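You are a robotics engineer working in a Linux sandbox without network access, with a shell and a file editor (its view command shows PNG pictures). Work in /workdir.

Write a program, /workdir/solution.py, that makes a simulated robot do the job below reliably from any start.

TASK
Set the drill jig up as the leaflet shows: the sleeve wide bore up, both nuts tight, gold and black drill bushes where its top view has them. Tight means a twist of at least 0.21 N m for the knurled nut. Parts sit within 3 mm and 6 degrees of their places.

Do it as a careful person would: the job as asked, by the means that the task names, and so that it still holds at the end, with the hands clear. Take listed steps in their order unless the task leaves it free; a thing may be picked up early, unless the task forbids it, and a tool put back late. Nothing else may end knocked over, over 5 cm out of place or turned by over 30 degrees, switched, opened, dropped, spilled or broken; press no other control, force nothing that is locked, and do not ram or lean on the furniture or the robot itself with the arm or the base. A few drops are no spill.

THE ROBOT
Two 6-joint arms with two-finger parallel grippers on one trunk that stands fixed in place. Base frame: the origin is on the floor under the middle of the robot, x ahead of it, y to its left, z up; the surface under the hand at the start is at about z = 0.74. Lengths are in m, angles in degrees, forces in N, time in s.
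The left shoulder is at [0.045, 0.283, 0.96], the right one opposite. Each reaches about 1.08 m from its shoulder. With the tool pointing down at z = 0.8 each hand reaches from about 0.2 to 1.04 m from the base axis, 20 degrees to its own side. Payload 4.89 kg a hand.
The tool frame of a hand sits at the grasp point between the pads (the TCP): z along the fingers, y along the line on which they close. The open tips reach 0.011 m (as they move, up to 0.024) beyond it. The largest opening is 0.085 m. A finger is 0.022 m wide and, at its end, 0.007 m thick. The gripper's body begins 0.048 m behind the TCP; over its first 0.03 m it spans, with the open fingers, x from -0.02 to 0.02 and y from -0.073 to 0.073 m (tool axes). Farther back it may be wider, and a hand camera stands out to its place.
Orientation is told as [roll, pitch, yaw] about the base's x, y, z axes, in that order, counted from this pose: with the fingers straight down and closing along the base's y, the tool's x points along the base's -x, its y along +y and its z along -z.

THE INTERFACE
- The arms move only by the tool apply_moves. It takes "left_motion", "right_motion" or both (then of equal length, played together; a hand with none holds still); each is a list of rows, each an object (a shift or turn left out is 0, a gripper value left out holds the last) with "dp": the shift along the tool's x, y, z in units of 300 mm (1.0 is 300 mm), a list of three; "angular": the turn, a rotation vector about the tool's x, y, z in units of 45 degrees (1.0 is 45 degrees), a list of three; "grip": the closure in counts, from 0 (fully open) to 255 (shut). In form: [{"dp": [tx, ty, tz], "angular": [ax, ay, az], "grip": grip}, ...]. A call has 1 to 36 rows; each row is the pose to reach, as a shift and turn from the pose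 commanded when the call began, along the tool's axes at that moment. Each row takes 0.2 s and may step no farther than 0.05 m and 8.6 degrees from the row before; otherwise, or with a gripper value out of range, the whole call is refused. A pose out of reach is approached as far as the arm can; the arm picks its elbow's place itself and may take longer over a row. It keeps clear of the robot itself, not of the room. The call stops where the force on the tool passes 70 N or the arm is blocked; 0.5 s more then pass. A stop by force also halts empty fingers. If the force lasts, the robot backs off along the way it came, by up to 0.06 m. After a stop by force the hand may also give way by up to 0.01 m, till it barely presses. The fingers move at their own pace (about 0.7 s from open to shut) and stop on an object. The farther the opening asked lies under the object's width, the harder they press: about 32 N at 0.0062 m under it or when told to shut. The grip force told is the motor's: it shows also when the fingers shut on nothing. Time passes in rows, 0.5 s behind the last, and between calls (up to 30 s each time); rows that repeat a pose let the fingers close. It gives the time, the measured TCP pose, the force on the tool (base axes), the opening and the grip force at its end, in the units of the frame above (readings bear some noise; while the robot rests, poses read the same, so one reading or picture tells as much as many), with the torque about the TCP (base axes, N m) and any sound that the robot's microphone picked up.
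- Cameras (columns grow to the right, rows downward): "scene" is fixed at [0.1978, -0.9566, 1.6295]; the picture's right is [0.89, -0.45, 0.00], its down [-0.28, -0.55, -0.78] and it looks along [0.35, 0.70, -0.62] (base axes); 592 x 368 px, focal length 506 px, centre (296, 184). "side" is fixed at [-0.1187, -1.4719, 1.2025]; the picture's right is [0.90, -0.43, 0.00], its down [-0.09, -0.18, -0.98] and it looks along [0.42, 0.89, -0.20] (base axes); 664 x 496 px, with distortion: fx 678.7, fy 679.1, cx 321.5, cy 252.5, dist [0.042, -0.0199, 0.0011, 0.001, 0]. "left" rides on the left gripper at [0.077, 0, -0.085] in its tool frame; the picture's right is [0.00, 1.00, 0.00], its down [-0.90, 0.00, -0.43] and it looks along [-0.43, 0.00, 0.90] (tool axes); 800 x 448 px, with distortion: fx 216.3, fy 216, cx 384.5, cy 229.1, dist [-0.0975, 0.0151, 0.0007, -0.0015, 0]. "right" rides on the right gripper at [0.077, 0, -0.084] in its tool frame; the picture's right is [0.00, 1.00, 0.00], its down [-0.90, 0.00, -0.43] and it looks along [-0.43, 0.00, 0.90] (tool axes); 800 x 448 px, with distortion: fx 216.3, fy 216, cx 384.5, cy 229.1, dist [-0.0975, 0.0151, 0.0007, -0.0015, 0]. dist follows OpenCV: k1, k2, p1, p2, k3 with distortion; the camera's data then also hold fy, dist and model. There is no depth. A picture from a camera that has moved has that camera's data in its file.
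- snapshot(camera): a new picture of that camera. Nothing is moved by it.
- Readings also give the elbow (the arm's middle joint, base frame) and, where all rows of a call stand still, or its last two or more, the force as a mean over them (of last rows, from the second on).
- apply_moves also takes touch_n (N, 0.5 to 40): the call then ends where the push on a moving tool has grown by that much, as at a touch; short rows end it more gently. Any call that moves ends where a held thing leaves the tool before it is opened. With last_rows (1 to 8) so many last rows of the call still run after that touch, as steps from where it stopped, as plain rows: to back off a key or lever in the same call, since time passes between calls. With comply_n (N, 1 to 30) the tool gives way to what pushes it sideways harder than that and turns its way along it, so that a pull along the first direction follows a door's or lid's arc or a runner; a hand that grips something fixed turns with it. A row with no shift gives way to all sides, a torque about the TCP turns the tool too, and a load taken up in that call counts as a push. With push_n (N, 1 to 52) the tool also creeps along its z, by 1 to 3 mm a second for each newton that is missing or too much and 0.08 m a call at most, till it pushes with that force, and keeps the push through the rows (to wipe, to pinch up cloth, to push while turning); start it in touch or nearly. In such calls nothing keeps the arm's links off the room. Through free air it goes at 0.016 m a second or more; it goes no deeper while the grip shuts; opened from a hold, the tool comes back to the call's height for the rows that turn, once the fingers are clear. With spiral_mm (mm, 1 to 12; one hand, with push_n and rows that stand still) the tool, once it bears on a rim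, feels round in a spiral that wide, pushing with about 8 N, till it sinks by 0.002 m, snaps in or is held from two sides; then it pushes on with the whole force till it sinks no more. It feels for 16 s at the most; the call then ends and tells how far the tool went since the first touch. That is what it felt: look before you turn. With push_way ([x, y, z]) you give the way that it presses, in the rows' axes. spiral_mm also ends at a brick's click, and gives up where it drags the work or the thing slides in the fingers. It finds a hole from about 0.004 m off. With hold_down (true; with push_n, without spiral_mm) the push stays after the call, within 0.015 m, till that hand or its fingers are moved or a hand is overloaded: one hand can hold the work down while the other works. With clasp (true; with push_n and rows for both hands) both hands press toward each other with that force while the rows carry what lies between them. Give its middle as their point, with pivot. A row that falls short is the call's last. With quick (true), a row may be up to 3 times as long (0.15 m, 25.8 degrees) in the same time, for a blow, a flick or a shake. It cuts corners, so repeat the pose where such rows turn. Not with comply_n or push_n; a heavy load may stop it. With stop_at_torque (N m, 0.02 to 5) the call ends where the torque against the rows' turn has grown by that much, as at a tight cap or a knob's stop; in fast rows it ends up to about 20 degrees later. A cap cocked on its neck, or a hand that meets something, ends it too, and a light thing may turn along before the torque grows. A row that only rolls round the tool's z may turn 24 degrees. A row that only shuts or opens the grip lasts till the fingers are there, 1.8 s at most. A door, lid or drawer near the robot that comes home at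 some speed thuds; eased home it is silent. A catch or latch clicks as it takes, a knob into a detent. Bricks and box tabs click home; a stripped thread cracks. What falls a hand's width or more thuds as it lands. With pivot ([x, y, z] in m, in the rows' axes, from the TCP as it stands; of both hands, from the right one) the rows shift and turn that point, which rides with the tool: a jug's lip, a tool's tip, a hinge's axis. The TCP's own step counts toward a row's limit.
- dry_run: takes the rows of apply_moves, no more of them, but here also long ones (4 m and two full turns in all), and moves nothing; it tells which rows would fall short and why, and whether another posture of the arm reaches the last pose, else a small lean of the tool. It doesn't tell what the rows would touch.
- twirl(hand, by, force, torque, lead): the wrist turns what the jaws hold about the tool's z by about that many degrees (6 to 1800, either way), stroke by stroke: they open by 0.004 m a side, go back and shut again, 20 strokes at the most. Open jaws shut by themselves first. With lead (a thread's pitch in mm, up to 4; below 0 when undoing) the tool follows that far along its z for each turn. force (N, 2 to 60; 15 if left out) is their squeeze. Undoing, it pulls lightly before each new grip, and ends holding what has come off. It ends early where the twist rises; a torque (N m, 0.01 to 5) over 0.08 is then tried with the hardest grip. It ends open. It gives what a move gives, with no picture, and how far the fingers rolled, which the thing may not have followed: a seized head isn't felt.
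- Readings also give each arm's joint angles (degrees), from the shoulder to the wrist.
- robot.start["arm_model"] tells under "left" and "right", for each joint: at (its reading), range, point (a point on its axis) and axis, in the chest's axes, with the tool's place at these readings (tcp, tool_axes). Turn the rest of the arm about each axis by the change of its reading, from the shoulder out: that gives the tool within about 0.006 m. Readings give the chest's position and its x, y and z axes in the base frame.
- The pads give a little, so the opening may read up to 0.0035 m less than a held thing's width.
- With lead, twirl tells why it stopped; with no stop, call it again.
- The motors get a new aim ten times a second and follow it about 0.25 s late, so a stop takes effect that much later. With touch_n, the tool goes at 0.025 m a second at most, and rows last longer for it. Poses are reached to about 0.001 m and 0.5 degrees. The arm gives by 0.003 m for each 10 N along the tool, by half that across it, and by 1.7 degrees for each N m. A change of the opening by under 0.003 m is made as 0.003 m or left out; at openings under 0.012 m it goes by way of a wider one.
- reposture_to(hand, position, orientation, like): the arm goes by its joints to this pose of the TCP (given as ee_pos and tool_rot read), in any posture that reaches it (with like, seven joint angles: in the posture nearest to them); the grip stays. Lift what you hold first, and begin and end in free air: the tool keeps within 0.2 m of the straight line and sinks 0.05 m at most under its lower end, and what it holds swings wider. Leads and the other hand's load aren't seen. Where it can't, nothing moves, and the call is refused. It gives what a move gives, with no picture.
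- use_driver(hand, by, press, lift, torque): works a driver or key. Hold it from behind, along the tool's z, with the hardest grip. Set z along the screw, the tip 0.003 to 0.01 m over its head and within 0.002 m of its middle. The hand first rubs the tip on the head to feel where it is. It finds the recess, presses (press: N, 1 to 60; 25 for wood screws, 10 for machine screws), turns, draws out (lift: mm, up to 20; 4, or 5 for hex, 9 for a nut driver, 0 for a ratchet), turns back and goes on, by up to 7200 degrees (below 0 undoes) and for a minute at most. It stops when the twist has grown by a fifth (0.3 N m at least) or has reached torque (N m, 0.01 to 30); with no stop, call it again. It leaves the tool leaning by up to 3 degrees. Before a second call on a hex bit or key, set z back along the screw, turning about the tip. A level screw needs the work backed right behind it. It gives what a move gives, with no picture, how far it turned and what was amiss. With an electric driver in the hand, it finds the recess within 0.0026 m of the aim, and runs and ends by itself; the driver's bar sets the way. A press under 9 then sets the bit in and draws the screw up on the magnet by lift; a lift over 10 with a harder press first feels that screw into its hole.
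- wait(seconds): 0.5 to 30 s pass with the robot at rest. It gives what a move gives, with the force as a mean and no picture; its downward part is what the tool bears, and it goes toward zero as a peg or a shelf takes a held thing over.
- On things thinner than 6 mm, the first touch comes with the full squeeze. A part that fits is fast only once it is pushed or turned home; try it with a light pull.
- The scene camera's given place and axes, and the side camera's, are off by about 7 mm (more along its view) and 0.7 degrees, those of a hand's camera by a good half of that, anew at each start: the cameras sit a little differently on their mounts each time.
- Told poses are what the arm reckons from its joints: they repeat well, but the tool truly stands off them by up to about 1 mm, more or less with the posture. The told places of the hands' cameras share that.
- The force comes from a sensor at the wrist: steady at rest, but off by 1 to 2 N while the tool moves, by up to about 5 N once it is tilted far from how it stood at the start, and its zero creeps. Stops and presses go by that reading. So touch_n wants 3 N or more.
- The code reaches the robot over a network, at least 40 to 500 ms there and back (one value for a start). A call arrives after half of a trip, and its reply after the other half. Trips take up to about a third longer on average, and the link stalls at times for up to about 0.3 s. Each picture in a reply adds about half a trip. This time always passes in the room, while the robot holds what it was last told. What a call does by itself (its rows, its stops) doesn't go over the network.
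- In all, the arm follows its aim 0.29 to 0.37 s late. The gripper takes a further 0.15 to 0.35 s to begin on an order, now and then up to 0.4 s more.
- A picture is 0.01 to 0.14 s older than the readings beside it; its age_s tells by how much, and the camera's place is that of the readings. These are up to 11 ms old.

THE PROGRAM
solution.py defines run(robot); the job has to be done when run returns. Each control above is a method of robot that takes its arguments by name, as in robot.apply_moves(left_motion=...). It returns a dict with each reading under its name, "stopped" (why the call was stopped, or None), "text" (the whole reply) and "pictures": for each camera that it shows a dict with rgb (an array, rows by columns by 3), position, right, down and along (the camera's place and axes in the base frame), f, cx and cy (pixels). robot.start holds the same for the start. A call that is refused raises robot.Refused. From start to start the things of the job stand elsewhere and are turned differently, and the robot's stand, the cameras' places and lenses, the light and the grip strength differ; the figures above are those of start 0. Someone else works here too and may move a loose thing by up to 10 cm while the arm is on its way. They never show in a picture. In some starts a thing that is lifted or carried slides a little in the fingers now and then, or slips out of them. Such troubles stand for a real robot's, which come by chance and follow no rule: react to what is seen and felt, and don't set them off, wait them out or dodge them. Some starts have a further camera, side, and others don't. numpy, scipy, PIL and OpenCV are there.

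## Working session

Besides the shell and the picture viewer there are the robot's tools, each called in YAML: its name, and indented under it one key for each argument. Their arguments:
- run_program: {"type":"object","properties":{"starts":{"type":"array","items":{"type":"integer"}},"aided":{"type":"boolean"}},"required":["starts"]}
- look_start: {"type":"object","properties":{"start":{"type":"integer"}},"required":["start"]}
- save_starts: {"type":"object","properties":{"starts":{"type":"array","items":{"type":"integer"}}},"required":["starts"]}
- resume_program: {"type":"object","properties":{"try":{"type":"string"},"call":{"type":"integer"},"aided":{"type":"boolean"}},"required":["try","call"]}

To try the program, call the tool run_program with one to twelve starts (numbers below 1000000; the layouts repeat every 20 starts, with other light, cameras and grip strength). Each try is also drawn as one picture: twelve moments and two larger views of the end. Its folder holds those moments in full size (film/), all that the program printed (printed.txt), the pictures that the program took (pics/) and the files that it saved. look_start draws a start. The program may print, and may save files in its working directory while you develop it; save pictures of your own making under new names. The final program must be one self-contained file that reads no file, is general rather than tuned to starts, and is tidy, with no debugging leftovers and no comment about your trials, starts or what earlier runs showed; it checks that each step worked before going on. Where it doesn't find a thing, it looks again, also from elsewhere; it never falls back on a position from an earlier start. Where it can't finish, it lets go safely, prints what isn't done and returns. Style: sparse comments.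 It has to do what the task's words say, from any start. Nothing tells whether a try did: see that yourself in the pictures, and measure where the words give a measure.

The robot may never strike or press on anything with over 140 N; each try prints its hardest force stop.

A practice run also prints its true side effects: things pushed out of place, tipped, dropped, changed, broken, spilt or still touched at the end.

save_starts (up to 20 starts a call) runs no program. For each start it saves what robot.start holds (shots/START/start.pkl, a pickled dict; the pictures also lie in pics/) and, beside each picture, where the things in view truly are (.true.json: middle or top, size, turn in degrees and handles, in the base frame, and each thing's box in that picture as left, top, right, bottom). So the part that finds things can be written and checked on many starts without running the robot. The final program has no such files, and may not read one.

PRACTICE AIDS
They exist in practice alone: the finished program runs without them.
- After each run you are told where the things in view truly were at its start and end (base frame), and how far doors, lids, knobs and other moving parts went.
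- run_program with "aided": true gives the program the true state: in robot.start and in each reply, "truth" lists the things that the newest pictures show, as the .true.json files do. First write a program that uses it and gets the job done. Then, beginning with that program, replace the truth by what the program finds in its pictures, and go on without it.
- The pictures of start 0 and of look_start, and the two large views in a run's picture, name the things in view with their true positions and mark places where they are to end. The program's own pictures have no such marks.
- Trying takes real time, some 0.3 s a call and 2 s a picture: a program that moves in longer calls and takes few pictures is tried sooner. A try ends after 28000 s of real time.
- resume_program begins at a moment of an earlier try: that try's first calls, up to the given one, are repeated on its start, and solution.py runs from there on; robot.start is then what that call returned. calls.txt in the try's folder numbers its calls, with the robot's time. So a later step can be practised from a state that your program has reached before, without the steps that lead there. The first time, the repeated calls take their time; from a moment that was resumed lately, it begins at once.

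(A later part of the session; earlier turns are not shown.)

```bash
cd /workdir/dev; cat chk.py; python3 chk.py 033_start714,0.487,0.01 033_start700,0.637,-0.04 033_start703,0.487,0.01 033_start707,0.687,-0.04 033_start711,0.637,-0.04
```

```text
import sys,glob,json,cv2,numpy as np,os
def proj(j,P):
    A=np.stack([j['right'],j['down'],j['along']],1); q=(P-j['position'])@A; x,y=q[...,0]/q[...,2],q[...,1]/q[...,2]
    k1,k2,p1,p2,k3=j['dist']; r=x*x+y*y; k=1+k1*r+k2*r*r
    return np.stack([x*k*j['f']+j['cx'],y*k*j['fy']+j['cy']],-1).astype(np.float32)
def top(f,j,c,z,w,h,s=0.0008):
    u,v=np.meshgrid(np.arange(w)-w/2,np.arange(h)-h/2)
    P=np.stack([c[0]-v*s,c[1]-u*s,0*u+z],-1)
    return cv2.remap(cv2.imread(f),proj(j,P),None,cv2.INTER_CUBIC)
rows=[]
for a in sys.argv[1:]:
    run,x,y=a.split(','); c=np.array([float(x),float(y)])
    fs=sorted([f for f in glob.glob(f'/workdir/runs/{run}/pics/*.png') if not os.path.basename(f).startswith('000')],key=lambda f:int(os.path.basename(f).split('_')[0]))
    js=[json.load(open(f[:-3]+'json')) for f in fs]
    lf=[i for i,j in enumerate(js) if j['along'][0]>0.6 and j['position'][2]>0.9][0]
    im=cv2.imread(fs[lf])[::-1,::-1]; leaf=cv2.resize(im[60:360,130:700],(380,200),interpolation=cv2.INTER_AREA)
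    near=[i for i,j in enumerate(js) if i>lf and np.linalg.norm(j['position'][:2]-c)<0.13 and j['position'][2]<0.95]
    def blue(i):
        t=top(fs[i],js[i],c,0.81,60,40).astype(float); return np.mean(t[...,0]>t[...,2]+50)
    def dark(i): return np.mean(top(fs[i],js[i],c,0.795,90,90).max(-1)<45)
    def ring(i):
        t=top(fs[i],js[i],c,0.799,90,90).astype(float); u,v=np.meshgrid(*[np.arange(90)-45]*2); m=abs(np.hypot(u,v)-36)<3
        return np.mean((t[...,1]<t[...,2]+12)[m]&(t.max(-1)>50)[m])
    op=sorted([i for i in near if blue(i)<0.05 and ring(i)>0.6],key=lambda i:np.linalg.norm(js[i]['position'][:2]-c)+dark(i))[:2]
    sl=[top(fs[i],js[i],c,0.795,200,200,0.0005) for i in op]; sl+=[np.zeros((200,200,3),np.uint8)]*(2-len(sl))
    row=np.hstack([leaf,*sl,top(fs[-1],js[-1],c,0.825,330,200,0.0007)]).copy(); cv2.putText(row,run,(385,14),0,0.5,(0,255,255),1); rows.append(row)
cv2.imwrite('m.png',np.vstack(rows))
```

View /workdir/dev/m.png

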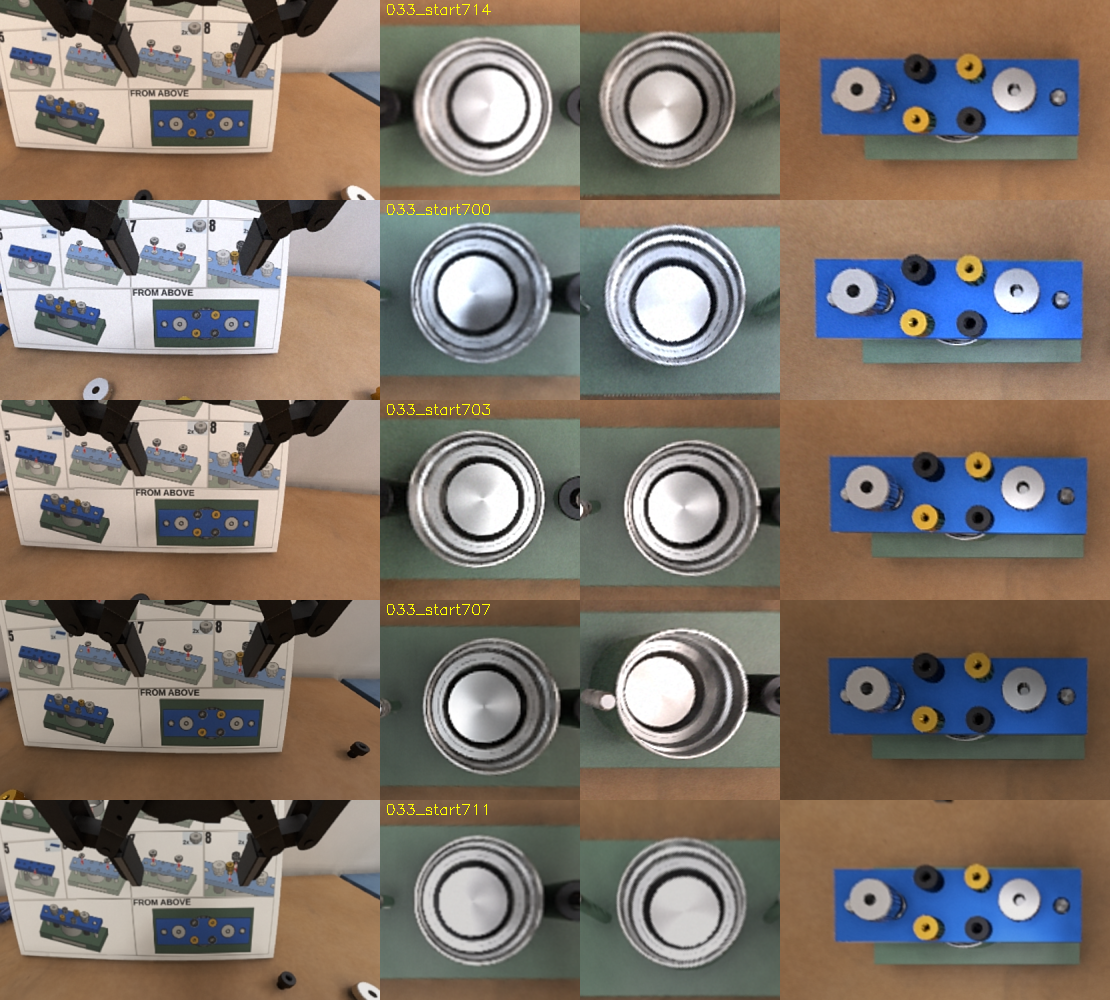

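run_program:
  starts: [701,705,709,713,718]

```text
start 701: the program ran to its end; ended at 1106 s after 388 calls; force stops 0; side effects: none; picture: runs/034_start701/film.png
truly, at the start (base frame, m): undrilled steel sleeve middle [0.476, 0.022, 0.757], turned -42.0 degrees; jig plate middle [0.701, 0.199, 0.747], turned -49.0 degrees; guide pillar middle [0.701, -0.204, 0.779], turned -91.0 degrees; spacer middle [0.578, 0.322, 0.757], turned -174.0 degrees; thick washer middle [0.7, -0.286, 0.77], turned -91.0 degrees; guide pillar middle [0.7, -0.244, 0.779], turned -91.0 degrees; spacer middle [0.517, 0.202, 0.757], turned 82.0 degrees; thick washer middle [0.7, -0.326, 0.77], turned -91.0 degrees; drill bush middle [0.641, -0.379, 0.753], turned -105.0 degrees; drill bush middle [0.475, -0.354, 0.753], turned 162.0 degrees; drill bush middle [0.856, -0.24, 0.753], turned -60.0 degrees; drill bush middle [0.664, -0.47, 0.753], turned -174.0 degrees; knurled nut middle [0.541, -0.343, 0.75], turned 150.0 degrees; knurled nut middle [0.825, -0.458, 0.75], turned -166.0 degrees; jig parts holder middle [0.677, -0.264, 0.754], turned -91.0 degrees; drill jig base middle [0.637, -0.04, 0.784], turned -90.0 degrees
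truly, at the end (base frame, m): undrilled steel sleeve middle [0.637, -0.04, 0.781], turned -42.0 degrees; jig plate middle [0.637, -0.04, 0.806], turned -90.0 degrees; guide pillar middle [0.637, -0.123, 0.782], turned -91.0 degrees; spacer middle [0.637, 0.013, 0.781], turned 156.0 degrees; thick washer middle [0.637, -0.092, 0.815], turned -16.0 degrees; guide pillar middle [0.637, 0.043, 0.782], turned -91.0 degrees; spacer middle [0.637, -0.092, 0.781], turned 53.0 degrees; thick washer middle [0.637, 0.012, 0.815], turned -31.0 degrees; drill bush middle [0.618, -0.021, 0.812], turned -121.0 degrees; drill bush middle [0.656, -0.059, 0.812], turned 162.0 degrees; drill bush middle [0.618, -0.059, 0.812], turned -120.0 degrees; drill bush middle [0.656, -0.021, 0.812], turned 171.0 degrees; knurled nut middle [0.637, -0.092, 0.826], turned 124.0 degrees; knurled nut middle [0.637, 0.012, 0.826], turned 177.0 degrees
The nut took a twist of 0.34 N m.
The nut took a twist of 0.33 N m.
The nut took a twist of 0.39 N m.

start 705: the program ran to its end; ended at 1155 s after 409 calls; force stops 0; side effects: none; picture: runs/034_start705/film.png
truly, at the start (base frame, m): undrilled steel sleeve middle [0.497, 0.166, 0.757], turned 19.0 degrees; jig plate middle [0.605, 0.256, 0.747], turned -97.0 degrees; guide pillar middle [0.695, -0.15, 0.779], turned -64.0 degrees; spacer middle [0.527, 0.084, 0.757], turned 160.0 degrees; thick washer middle [0.731, -0.224, 0.77], turned -64.0 degrees; guide pillar middle [0.712, -0.186, 0.779], turned -64.0 degrees; spacer middle [0.534, 0.253, 0.757], turned -49.0 degrees; thick washer middle [0.749, -0.26, 0.77], turned -64.0 degrees; drill bush middle [0.469, -0.084, 0.753], turned -84.0 degrees; drill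 bush middle [0.592, -0.124, 0.753], turned -174.0 degrees; drill bush middle [0.516, -0.34, 0.753], turned 38.0 degrees; drill bush middle [0.537, -0.075, 0.753], turned -109.0 degrees; knurled nut middle [0.535, -0.15, 0.75], turned 104.0 degrees; knurled nut middle [0.547, -0.238, 0.75], turned 61.0 degrees; jig parts holder middle [0.701, -0.214, 0.754], turned -64.0 degrees; drill jig base middle [0.637, 0.01, 0.784], turned -90.0 degrees
truly, at the end (base frame, m): undrilled steel sleeve middle [0.637, 0.01, 0.781], turned 18.0 degrees; jig plate middle [0.636, 0.01, 0.806], turned -90.0 degrees; guide pillar middle [0.637, -0.073, 0.782], turned -64.0 degrees; spacer middle [0.637, -0.041, 0.781], turned -169.0 degrees; thick washer middle [0.636, -0.042, 0.815], turned -29.0 degrees; guide pillar middle [0.637, 0.093, 0.782], turned -64.0 degrees; spacer middle [0.637, 0.062, 0.781], turned -124.0 degrees; thick washer middle [0.638, 0.062, 0.815], turned -21.0 degrees; drill bush middle [0.656, -0.009, 0.812], turned -83.0 degrees; drill bush middle [0.617, 0.029, 0.812], turned -174.0 degrees; drill bush middle [0.655, 0.029, 0.812], turned 23.0 degrees; drill bush middle [0.618, -0.009, 0.812], turned -139.0 degrees; knurled nut middle [0.637, -0.042, 0.826], turned 77.0 degrees; knurled nut middle [0.637, 0.062, 0.826], turned 39.0 degrees
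Trying again: the fingers did not close on the spacer.
The nut took a twist of 0.40 N m.
The nut took a twist of 0.42 N m.
The nut took a twist of 0.46 N m.

start 709: the program ran to its end; ended at 1216 s after 426 calls; force stops 0; side effects: none; picture: runs/034_start709/film.png
truly, at the start (base frame, m): undrilled steel sleeve middle [0.524, 0.398, 0.757], turned -77.0 degrees; jig plate middle [0.745, 0.367, 0.747], turned -153.0 degrees; guide pillar middle [0.772, -0.143, 0.779], turned -87.0 degrees; spacer middle [0.616, 0.531, 0.757], turned -152.0 degrees; thick washer middle [0.777, -0.225, 0.77], turned -87.0 degrees; guide pillar middle [0.774, -0.183, 0.779], turned -87.0 degrees; spacer middle [0.547, 0.238, 0.757], turned 144.0 degrees; thick washer middle [0.779, -0.265, 0.77], turned -87.0 degrees; drill bush middle [0.632, -0.18, 0.753], turned -147.0 degrees; drill bush middle [0.554, 0.041, 0.753], turned -168.0 degrees; drill bush middle [0.805, 0.034, 0.753], turned -143.0 degrees; drill bush middle [0.589, -0.305, 0.753], turned 88.0 degrees; knurled nut middle [0.546, 0.123, 0.75], turned 77.0 degrees; knurled nut middle [0.547, -0.137, 0.75], turned -84.0 degrees; drill jig base middle [0.687, 0.11, 0.784], turned -90.0 degrees; jig parts holder middle [0.753, -0.204, 0.754], turned -87.0 degrees
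truly, at the end (base frame, m): undrilled steel sleeve middle [0.687, 0.11, 0.781], turned -77.0 degrees; jig plate middle [0.687, 0.111, 0.806], turned -90.0 degrees; guide pillar middle [0.687, 0.027, 0.782], turned -87.0 degrees; spacer middle [0.688, 0.162, 0.781], turned 178.0 degrees; thick washer middle [0.687, 0.059, 0.815], turned -161.0 degrees; guide pillar middle [0.687, 0.193, 0.782], turned -88.0 degrees; spacer middle [0.687, 0.058, 0.781], turned 114.0 degrees; thick washer middle [0.687, 0.162, 0.815], turned -156.0 degrees; drill bush middle [0.706, 0.092, 0.812], turned -147.0 degrees; drill bush middle [0.668, 0.13, 0.812], turned -168.0 degrees; drill bush middle [0.668, 0.091, 0.812], turned -142.0 degrees; drill bush middle [0.706, 0.13, 0.812], turned 72.0 degrees; knurled nut middle [0.687, 0.058, 0.826], turned 49.0 degrees; knurled nut middle [0.687, 0.162, 0.826], turned -110.0 degrees
The nut took a twist of 0.35 N m.
Trying again: the nut slipped from the fingers.
The nut took a twist of 0.38 N m.
The nut took a twist of 0.34 N m.

start 713: the program ran to its end; ended at 1315 s after 442 calls; force stops 0; side effects: none; picture: runs/034_start713/film.png
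truly, at the start (base frame, m): undrilled steel sleeve middle [0.74, 0.323, 0.757], turned -48.0 degrees; jig plate middle [0.756, 0.508, 0.747], turned -80.0 degrees; guide pillar middle [0.708, -0.088, 0.779], turned -79.0 degrees; spacer middle [0.614, 0.349, 0.757], turned 56.0 degrees; thick washer middle [0.725, -0.168, 0.77], turned -79.0 degrees; guide pillar middle [0.716, -0.127, 0.779], turned -79.0 degrees; spacer middle [0.56, 0.254, 0.757], turned 21.0 degrees; thick washer middle [0.732, -0.207, 0.77], turned -79.0 degrees; drill bush middle [0.78, 0.13, 0.753], turned 114.0 degrees; drill bush middle [0.551, -0.194, 0.753], turned -58.0 degrees; drill bush middle [0.546, 0.047, 0.753], turned -176.0 degrees; drill bush middle [0.806, 0.058, 0.753], turned 134.0 degrees; knurled nut middle [0.632, -0.312, 0.75], turned 42.0 degrees; knurled nut middle [0.583, -0.122, 0.75], turned 42.0 degrees; jig parts holder middle [0.697, -0.151, 0.754], turned -79.0 degrees; drill jig base middle [0.687, 0.11, 0.784], turned -90.0 degrees
truly, at the end (base frame, m): undrilled steel sleeve middle [0.687, 0.111, 0.781], turned -48.0 degrees; jig plate middle [0.687, 0.11, 0.806], turned -91.0 degrees; guide pillar middle [0.687, 0.027, 0.782], turned -79.0 degrees; spacer middle [0.687, 0.163, 0.781], turned 86.0 degrees; thick washer middle [0.687, 0.058, 0.815], turned -20.0 degrees; guide pillar middle [0.687, 0.193, 0.782], turned -79.0 degrees; spacer middle [0.687, 0.059, 0.781], turned 51.0 degrees; thick washer middle [0.688, 0.162, 0.815], turned -20.0 degrees; drill bush middle [0.668, 0.129, 0.812], turned 143.0 degrees; drill bush middle [0.706, 0.091, 0.812], turned -58.0 degrees; drill bush middle [0.668, 0.091, 0.812], turned -177.0 degrees; drill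 bush middle [0.706, 0.129, 0.812], turned 119.0 degrees; knurled nut middle [0.687, 0.162, 0.826], turned 21.0 degrees; knurled nut middle [0.687, 0.058, 0.826], turned 11.0 degrees
The nut took a twist of 0.33 N m.
The nut took a twist of 0.34 N m.
The nut took a twist of 0.35 N m.

start 718: the program ran to its end; ended at 1300 s after 513 calls; force stops 0; side effects: none; picture: runs/034_start718/film.png
truly, at the start (base frame, m): undrilled steel sleeve middle [0.547, 0.452, 0.757], turned 23.0 degrees; jig plate middle [0.798, 0.472, 0.747], turned 2.0 degrees; guide pillar middle [0.734, -0.087, 0.779], turned -92.0 degrees; spacer middle [0.612, 0.28, 0.757], turned -124.0 degrees; thick washer middle [0.733, -0.169, 0.77], turned -92.0 degrees; guide pillar middle [0.733, -0.127, 0.779], turned -92.0 degrees; spacer middle [0.659, 0.306, 0.757], turned -155.0 degrees; thick washer middle [0.732, -0.209, 0.77], turned -92.0 degrees; drill bush middle [0.795, -0.171, 0.753], turned 51.0 degrees; drill bush middle [0.8, 0.078, 0.753], turned -76.0 degrees; drill bush middle [0.849, -0.012, 0.753], turned 4.0 degrees; drill bush middle [0.799, -0.015, 0.753], turned -135.0 degrees; knurled nut middle [0.524, 0.115, 0.75], turned -135.0 degrees; knurled nut middle [0.78, -0.292, 0.75], turned 111.0 degrees; drill jig base middle [0.687, 0.11, 0.784], turned -90.0 degrees; jig parts holder middle [0.71, -0.146, 0.754], turned -92.0 degrees
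truly, at the end (base frame, m): undrilled steel sleeve middle [0.687, 0.111, 0.781], turned 23.0 degrees; jig plate middle [0.686, 0.11, 0.806], turned 90.0 degrees; guide pillar middle [0.687, 0.027, 0.782], turned -91.0 degrees; spacer middle [0.687, 0.059, 0.781], turned -95.0 degrees; thick washer middle [0.687, 0.058, 0.815], turned -27.0 degrees; guide pillar middle [0.687, 0.193, 0.782], turned -92.0 degrees; spacer middle [0.688, 0.162, 0.781], turned 176.0 degrees; thick washer middle [0.687, 0.163, 0.815], turned -167.0 degrees; drill bush middle [0.705, 0.091, 0.812], turned 66.0 degrees; drill bush middle [0.667, 0.129, 0.812], turned -76.0 degrees; drill bush middle [0.706, 0.129, 0.812], turned -11.0 degrees; drill bush middle [0.667, 0.091, 0.812], turned -150.0 degrees; knurled nut middle [0.687, 0.058, 0.826], turned -164.0 degrees; knurled nut middle [0.687, 0.162, 0.826], turned 94.0 degrees
The nut took a twist of 0.29 N m.
The nut took a twist of 0.29 N m.
The nut took a twist of 0.27 N m.
The nut took a twist of 0.30 N m.
```

```bash
cd /workdir/dev; python3 chk.py 034_start701,0.637,-0.04 034_start705,0.637,0.01 034_start709,0.687,0.11 034_start713,0.687,0.11 034_start718,0.687,0.11; cmp ../solution.py final_v4.py && echo same
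```

```text
same
```

View /workdir/dev/m.png

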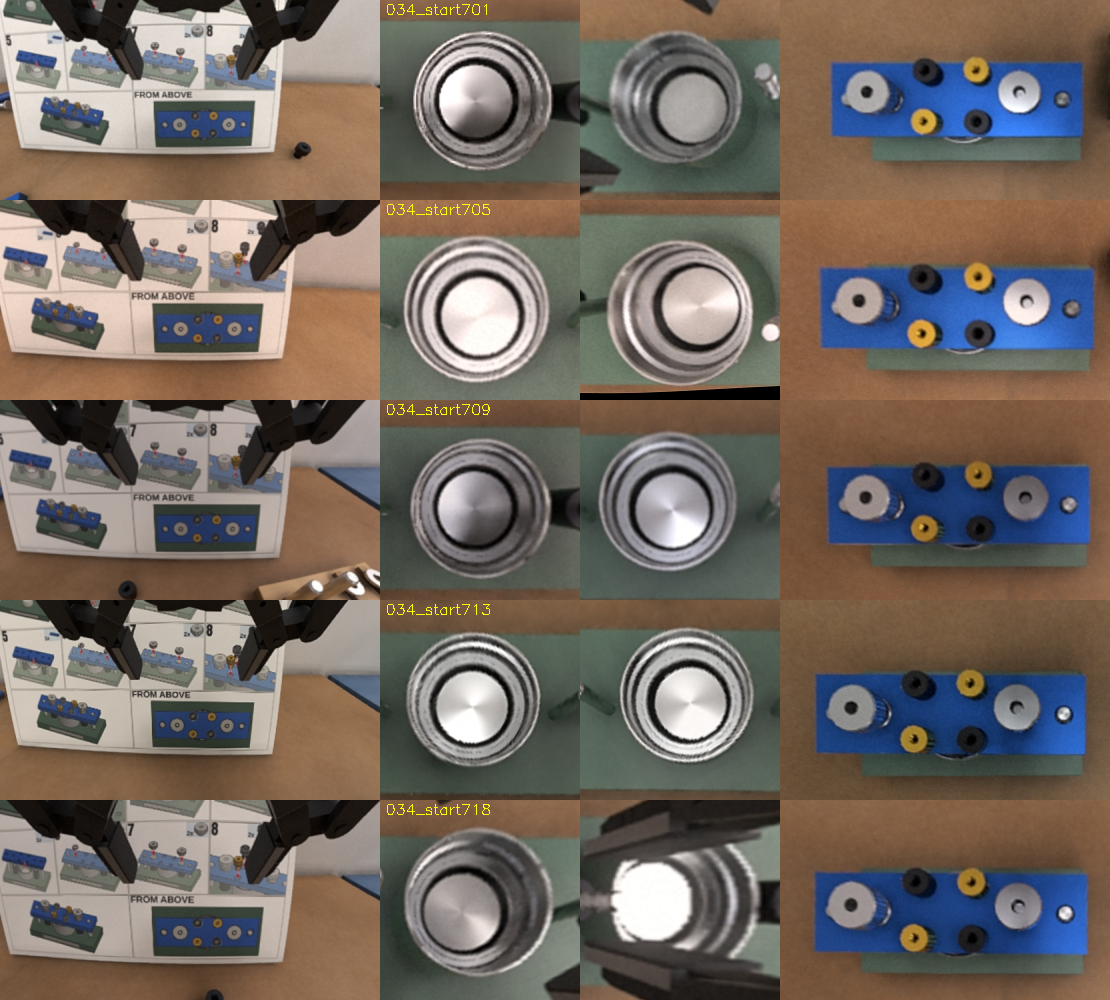

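```bash
cd /workdir/dev; python3 chk.py 029_start519,0.587,0.11 029_start516,0.587,0.11 029_start506,0.437,0.06 029_start502,0.487,0.01 029_start508,0.637,-0.04; cp m.png m1.png; grep -n "#" ../solution.py | grep -v -- '-----' ; grep -n "^import\|^from" ../solution.py; cat crop.py; ls ../runs/034_start705/pics | sed -n 1,200p | grep png | sort -n | sed -n 30,60p | tr '\n' ' '
```

```text
146:                    yield turns, height + 0.022  # as a bridge from the holder to the base
171:LEAFLET = Kind('leaflet', 'paper', 4, [Solid((300, 420), -190, 4, at=(150, 0))])  # the board with its stand
247:        self.lens = np.zeros(10)  # corrections to its place, turn, focal length, centre and k1
248:        self.casts = []  # the table's colour in each of its pictures
354:            # Blur eats into the outlines of these two.
475:                # Metal takes on the colour of what it mirrors below it.
545:        self.doubts = []  # places where a part did not show again or could not be gripped
660:                # Parts may fall into the sleeve or onto the plate, where what lies lower explains nothing.
875:                # Shadows and other dark or shiny things have the colour, but not the round edges.
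887:TRUNK_FRONT = 0.16  # a wrist behind this may meet the trunk or the other arm
969:        self.part = self.hold = None  # the part in the fingers, and its place in the tool's axes
970:        self.jig = None  # the jig's base as this arm reckons it
1145:RISES = (2.5 * MM, 8 * MM)  # how far above its place a part may be let go
1340:SNUG, TIGHT, AMPLE, FIRM = 0.12, 0.23, 0.28, 0.33  # twists, N m
1348:        self.setbacks = (Trouble, robot.Refused, ValueError, IndexError, cv2.error)  # the last three: a failed fit
1546:            # Even if the fingertips then brush the top below: held any higher, it may turn over between them.
2:from collections import namedtuple
3:from contextlib import suppress
4:from functools import cache, cached_property, partial
5:from itertools import islice, product
7:import cv2
8:import numpy as np
9:from scipy.ndimage import gaussian_filter1d, maximum_filter
10:from scipy.optimize import least_squares
11:from scipy.spatial.transform import Rotation
import sys,json,cv2,numpy as np
run=sys.argv[1]; p=np.array([float(x) for x in sys.argv[2].split(',')]); k=float(sys.argv[3]); out=[]
for n in sys.argv[4:]:
    f=f'/workdir/runs/{run}/pics/{n}'; j=json.load(open(f+'.json')); im=cv2.imread(f+'.png')
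    A=np.stack([j['right'],j['down'],j['along']],1); q=(p-j['position'])@A
    K=np.array([[j['f'],0,j['cx']],[0,j.get('fy',j['f']),j['cy']],[0,0,1]])
    c=cv2.projectPoints(q[None],np.zeros(3),np.zeros(3),K,np.array(j.get('dist',[0]*5),float))[0].ravel()
    s=320; kk=k*q[2]/0.15; M=np.array([[kk,0,s/2-kk*c[0]],[0,kk,s/2-kk*c[1]]])
    o=cv2.warpAffine(im,M,(s,s),flags=cv2.INTER_CUBIC); cv2.putText(o,n,(4,14),0,0.5,(0,255,255)); out.append(o)
while len(out)%4: out.append(out[0]*0)
cv2.imwrite('/workdir/dev/m.png',np.vstack([np.hstack(out[i:i+4]) for i in range(0,len(out),4)]))
119_right.png 121_right.png 123_right.png 126_right.png 141_right.png 146_left.png 148_left.png 151_left.png 166_left.png 169_left.png 171_left.png 173_left.png 185_left.png 187_left.png 189_left.png 192_left.png 194_left.png 209_left.png 211_left.png 214_left.png 216_left.png 226_left.png 233_left.png 238_right.png 240_right.png 242_right.png 255_right.png 257_right.png 259_right.png 261_right.png 276_right.png 
```

View /workdir/dev/m1.png

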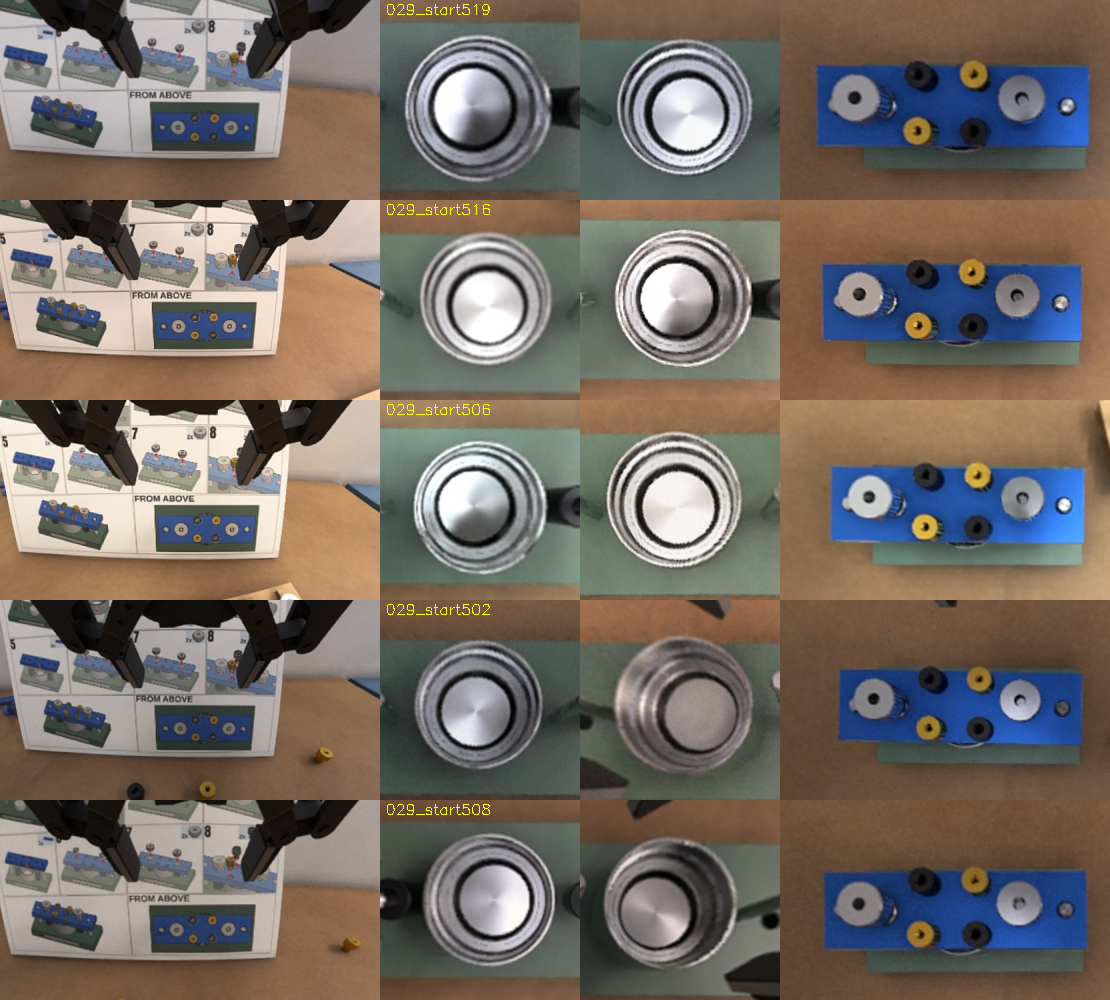

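View /workdir/runs/034_start705/film.png

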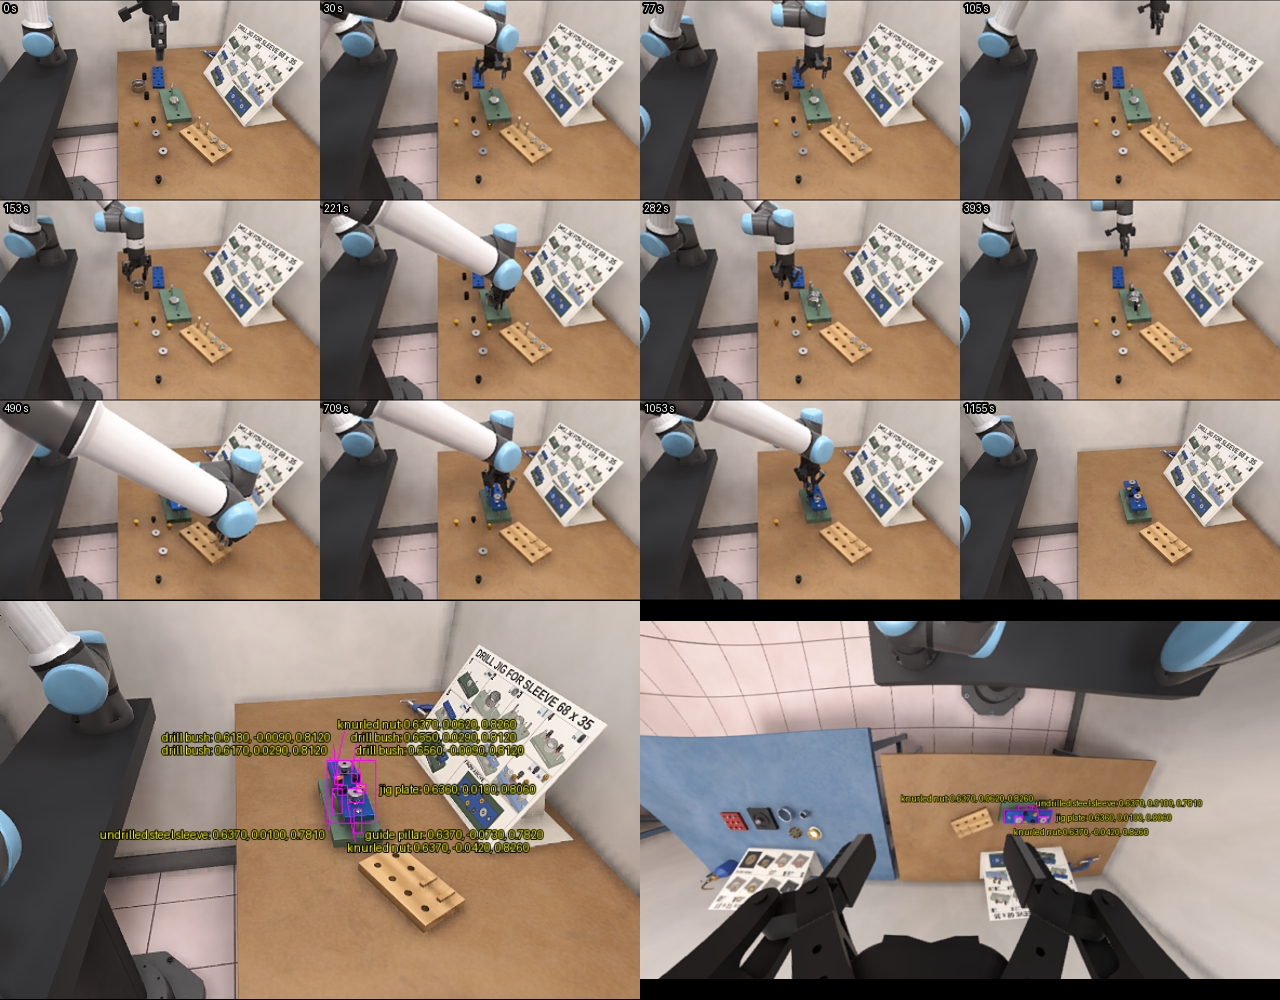

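```bash
cd /workdir/dev; python3 crop.py 034_start705 0.534,0.253,0.757 1.3 169_left 171_left 173_left 185_left 187_left 189_left 192_left 194_left; cmp ../solution.py final_v4.py && echo same
```

```text
same
```

View /workdir/dev/m.png

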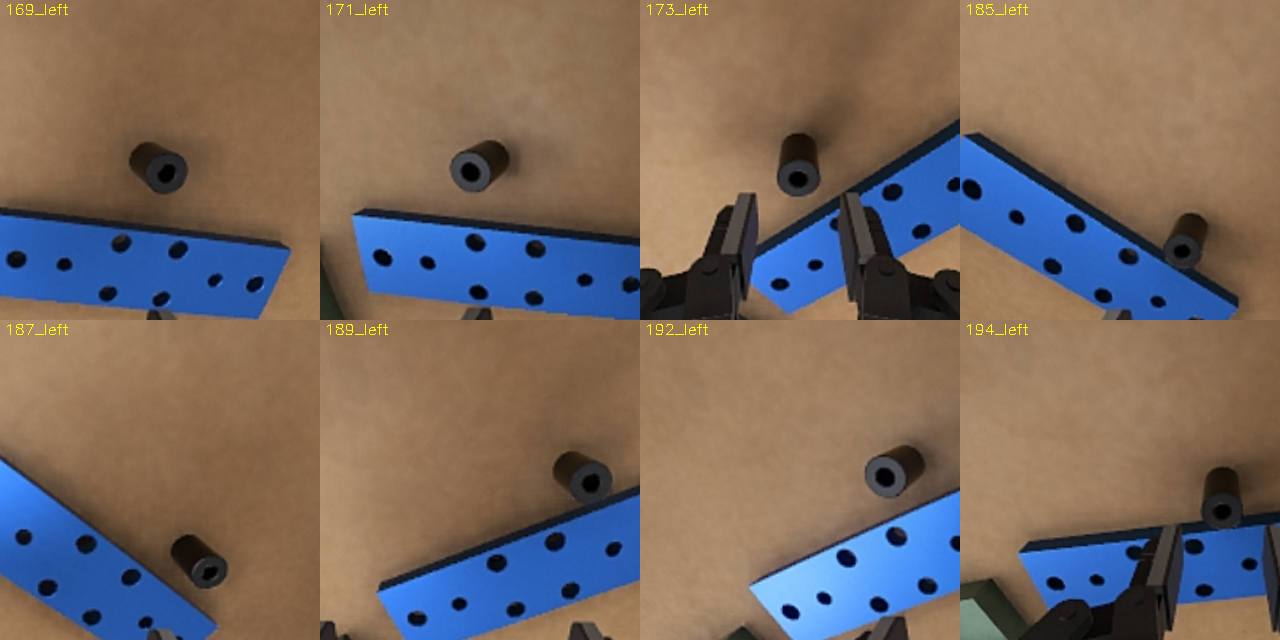

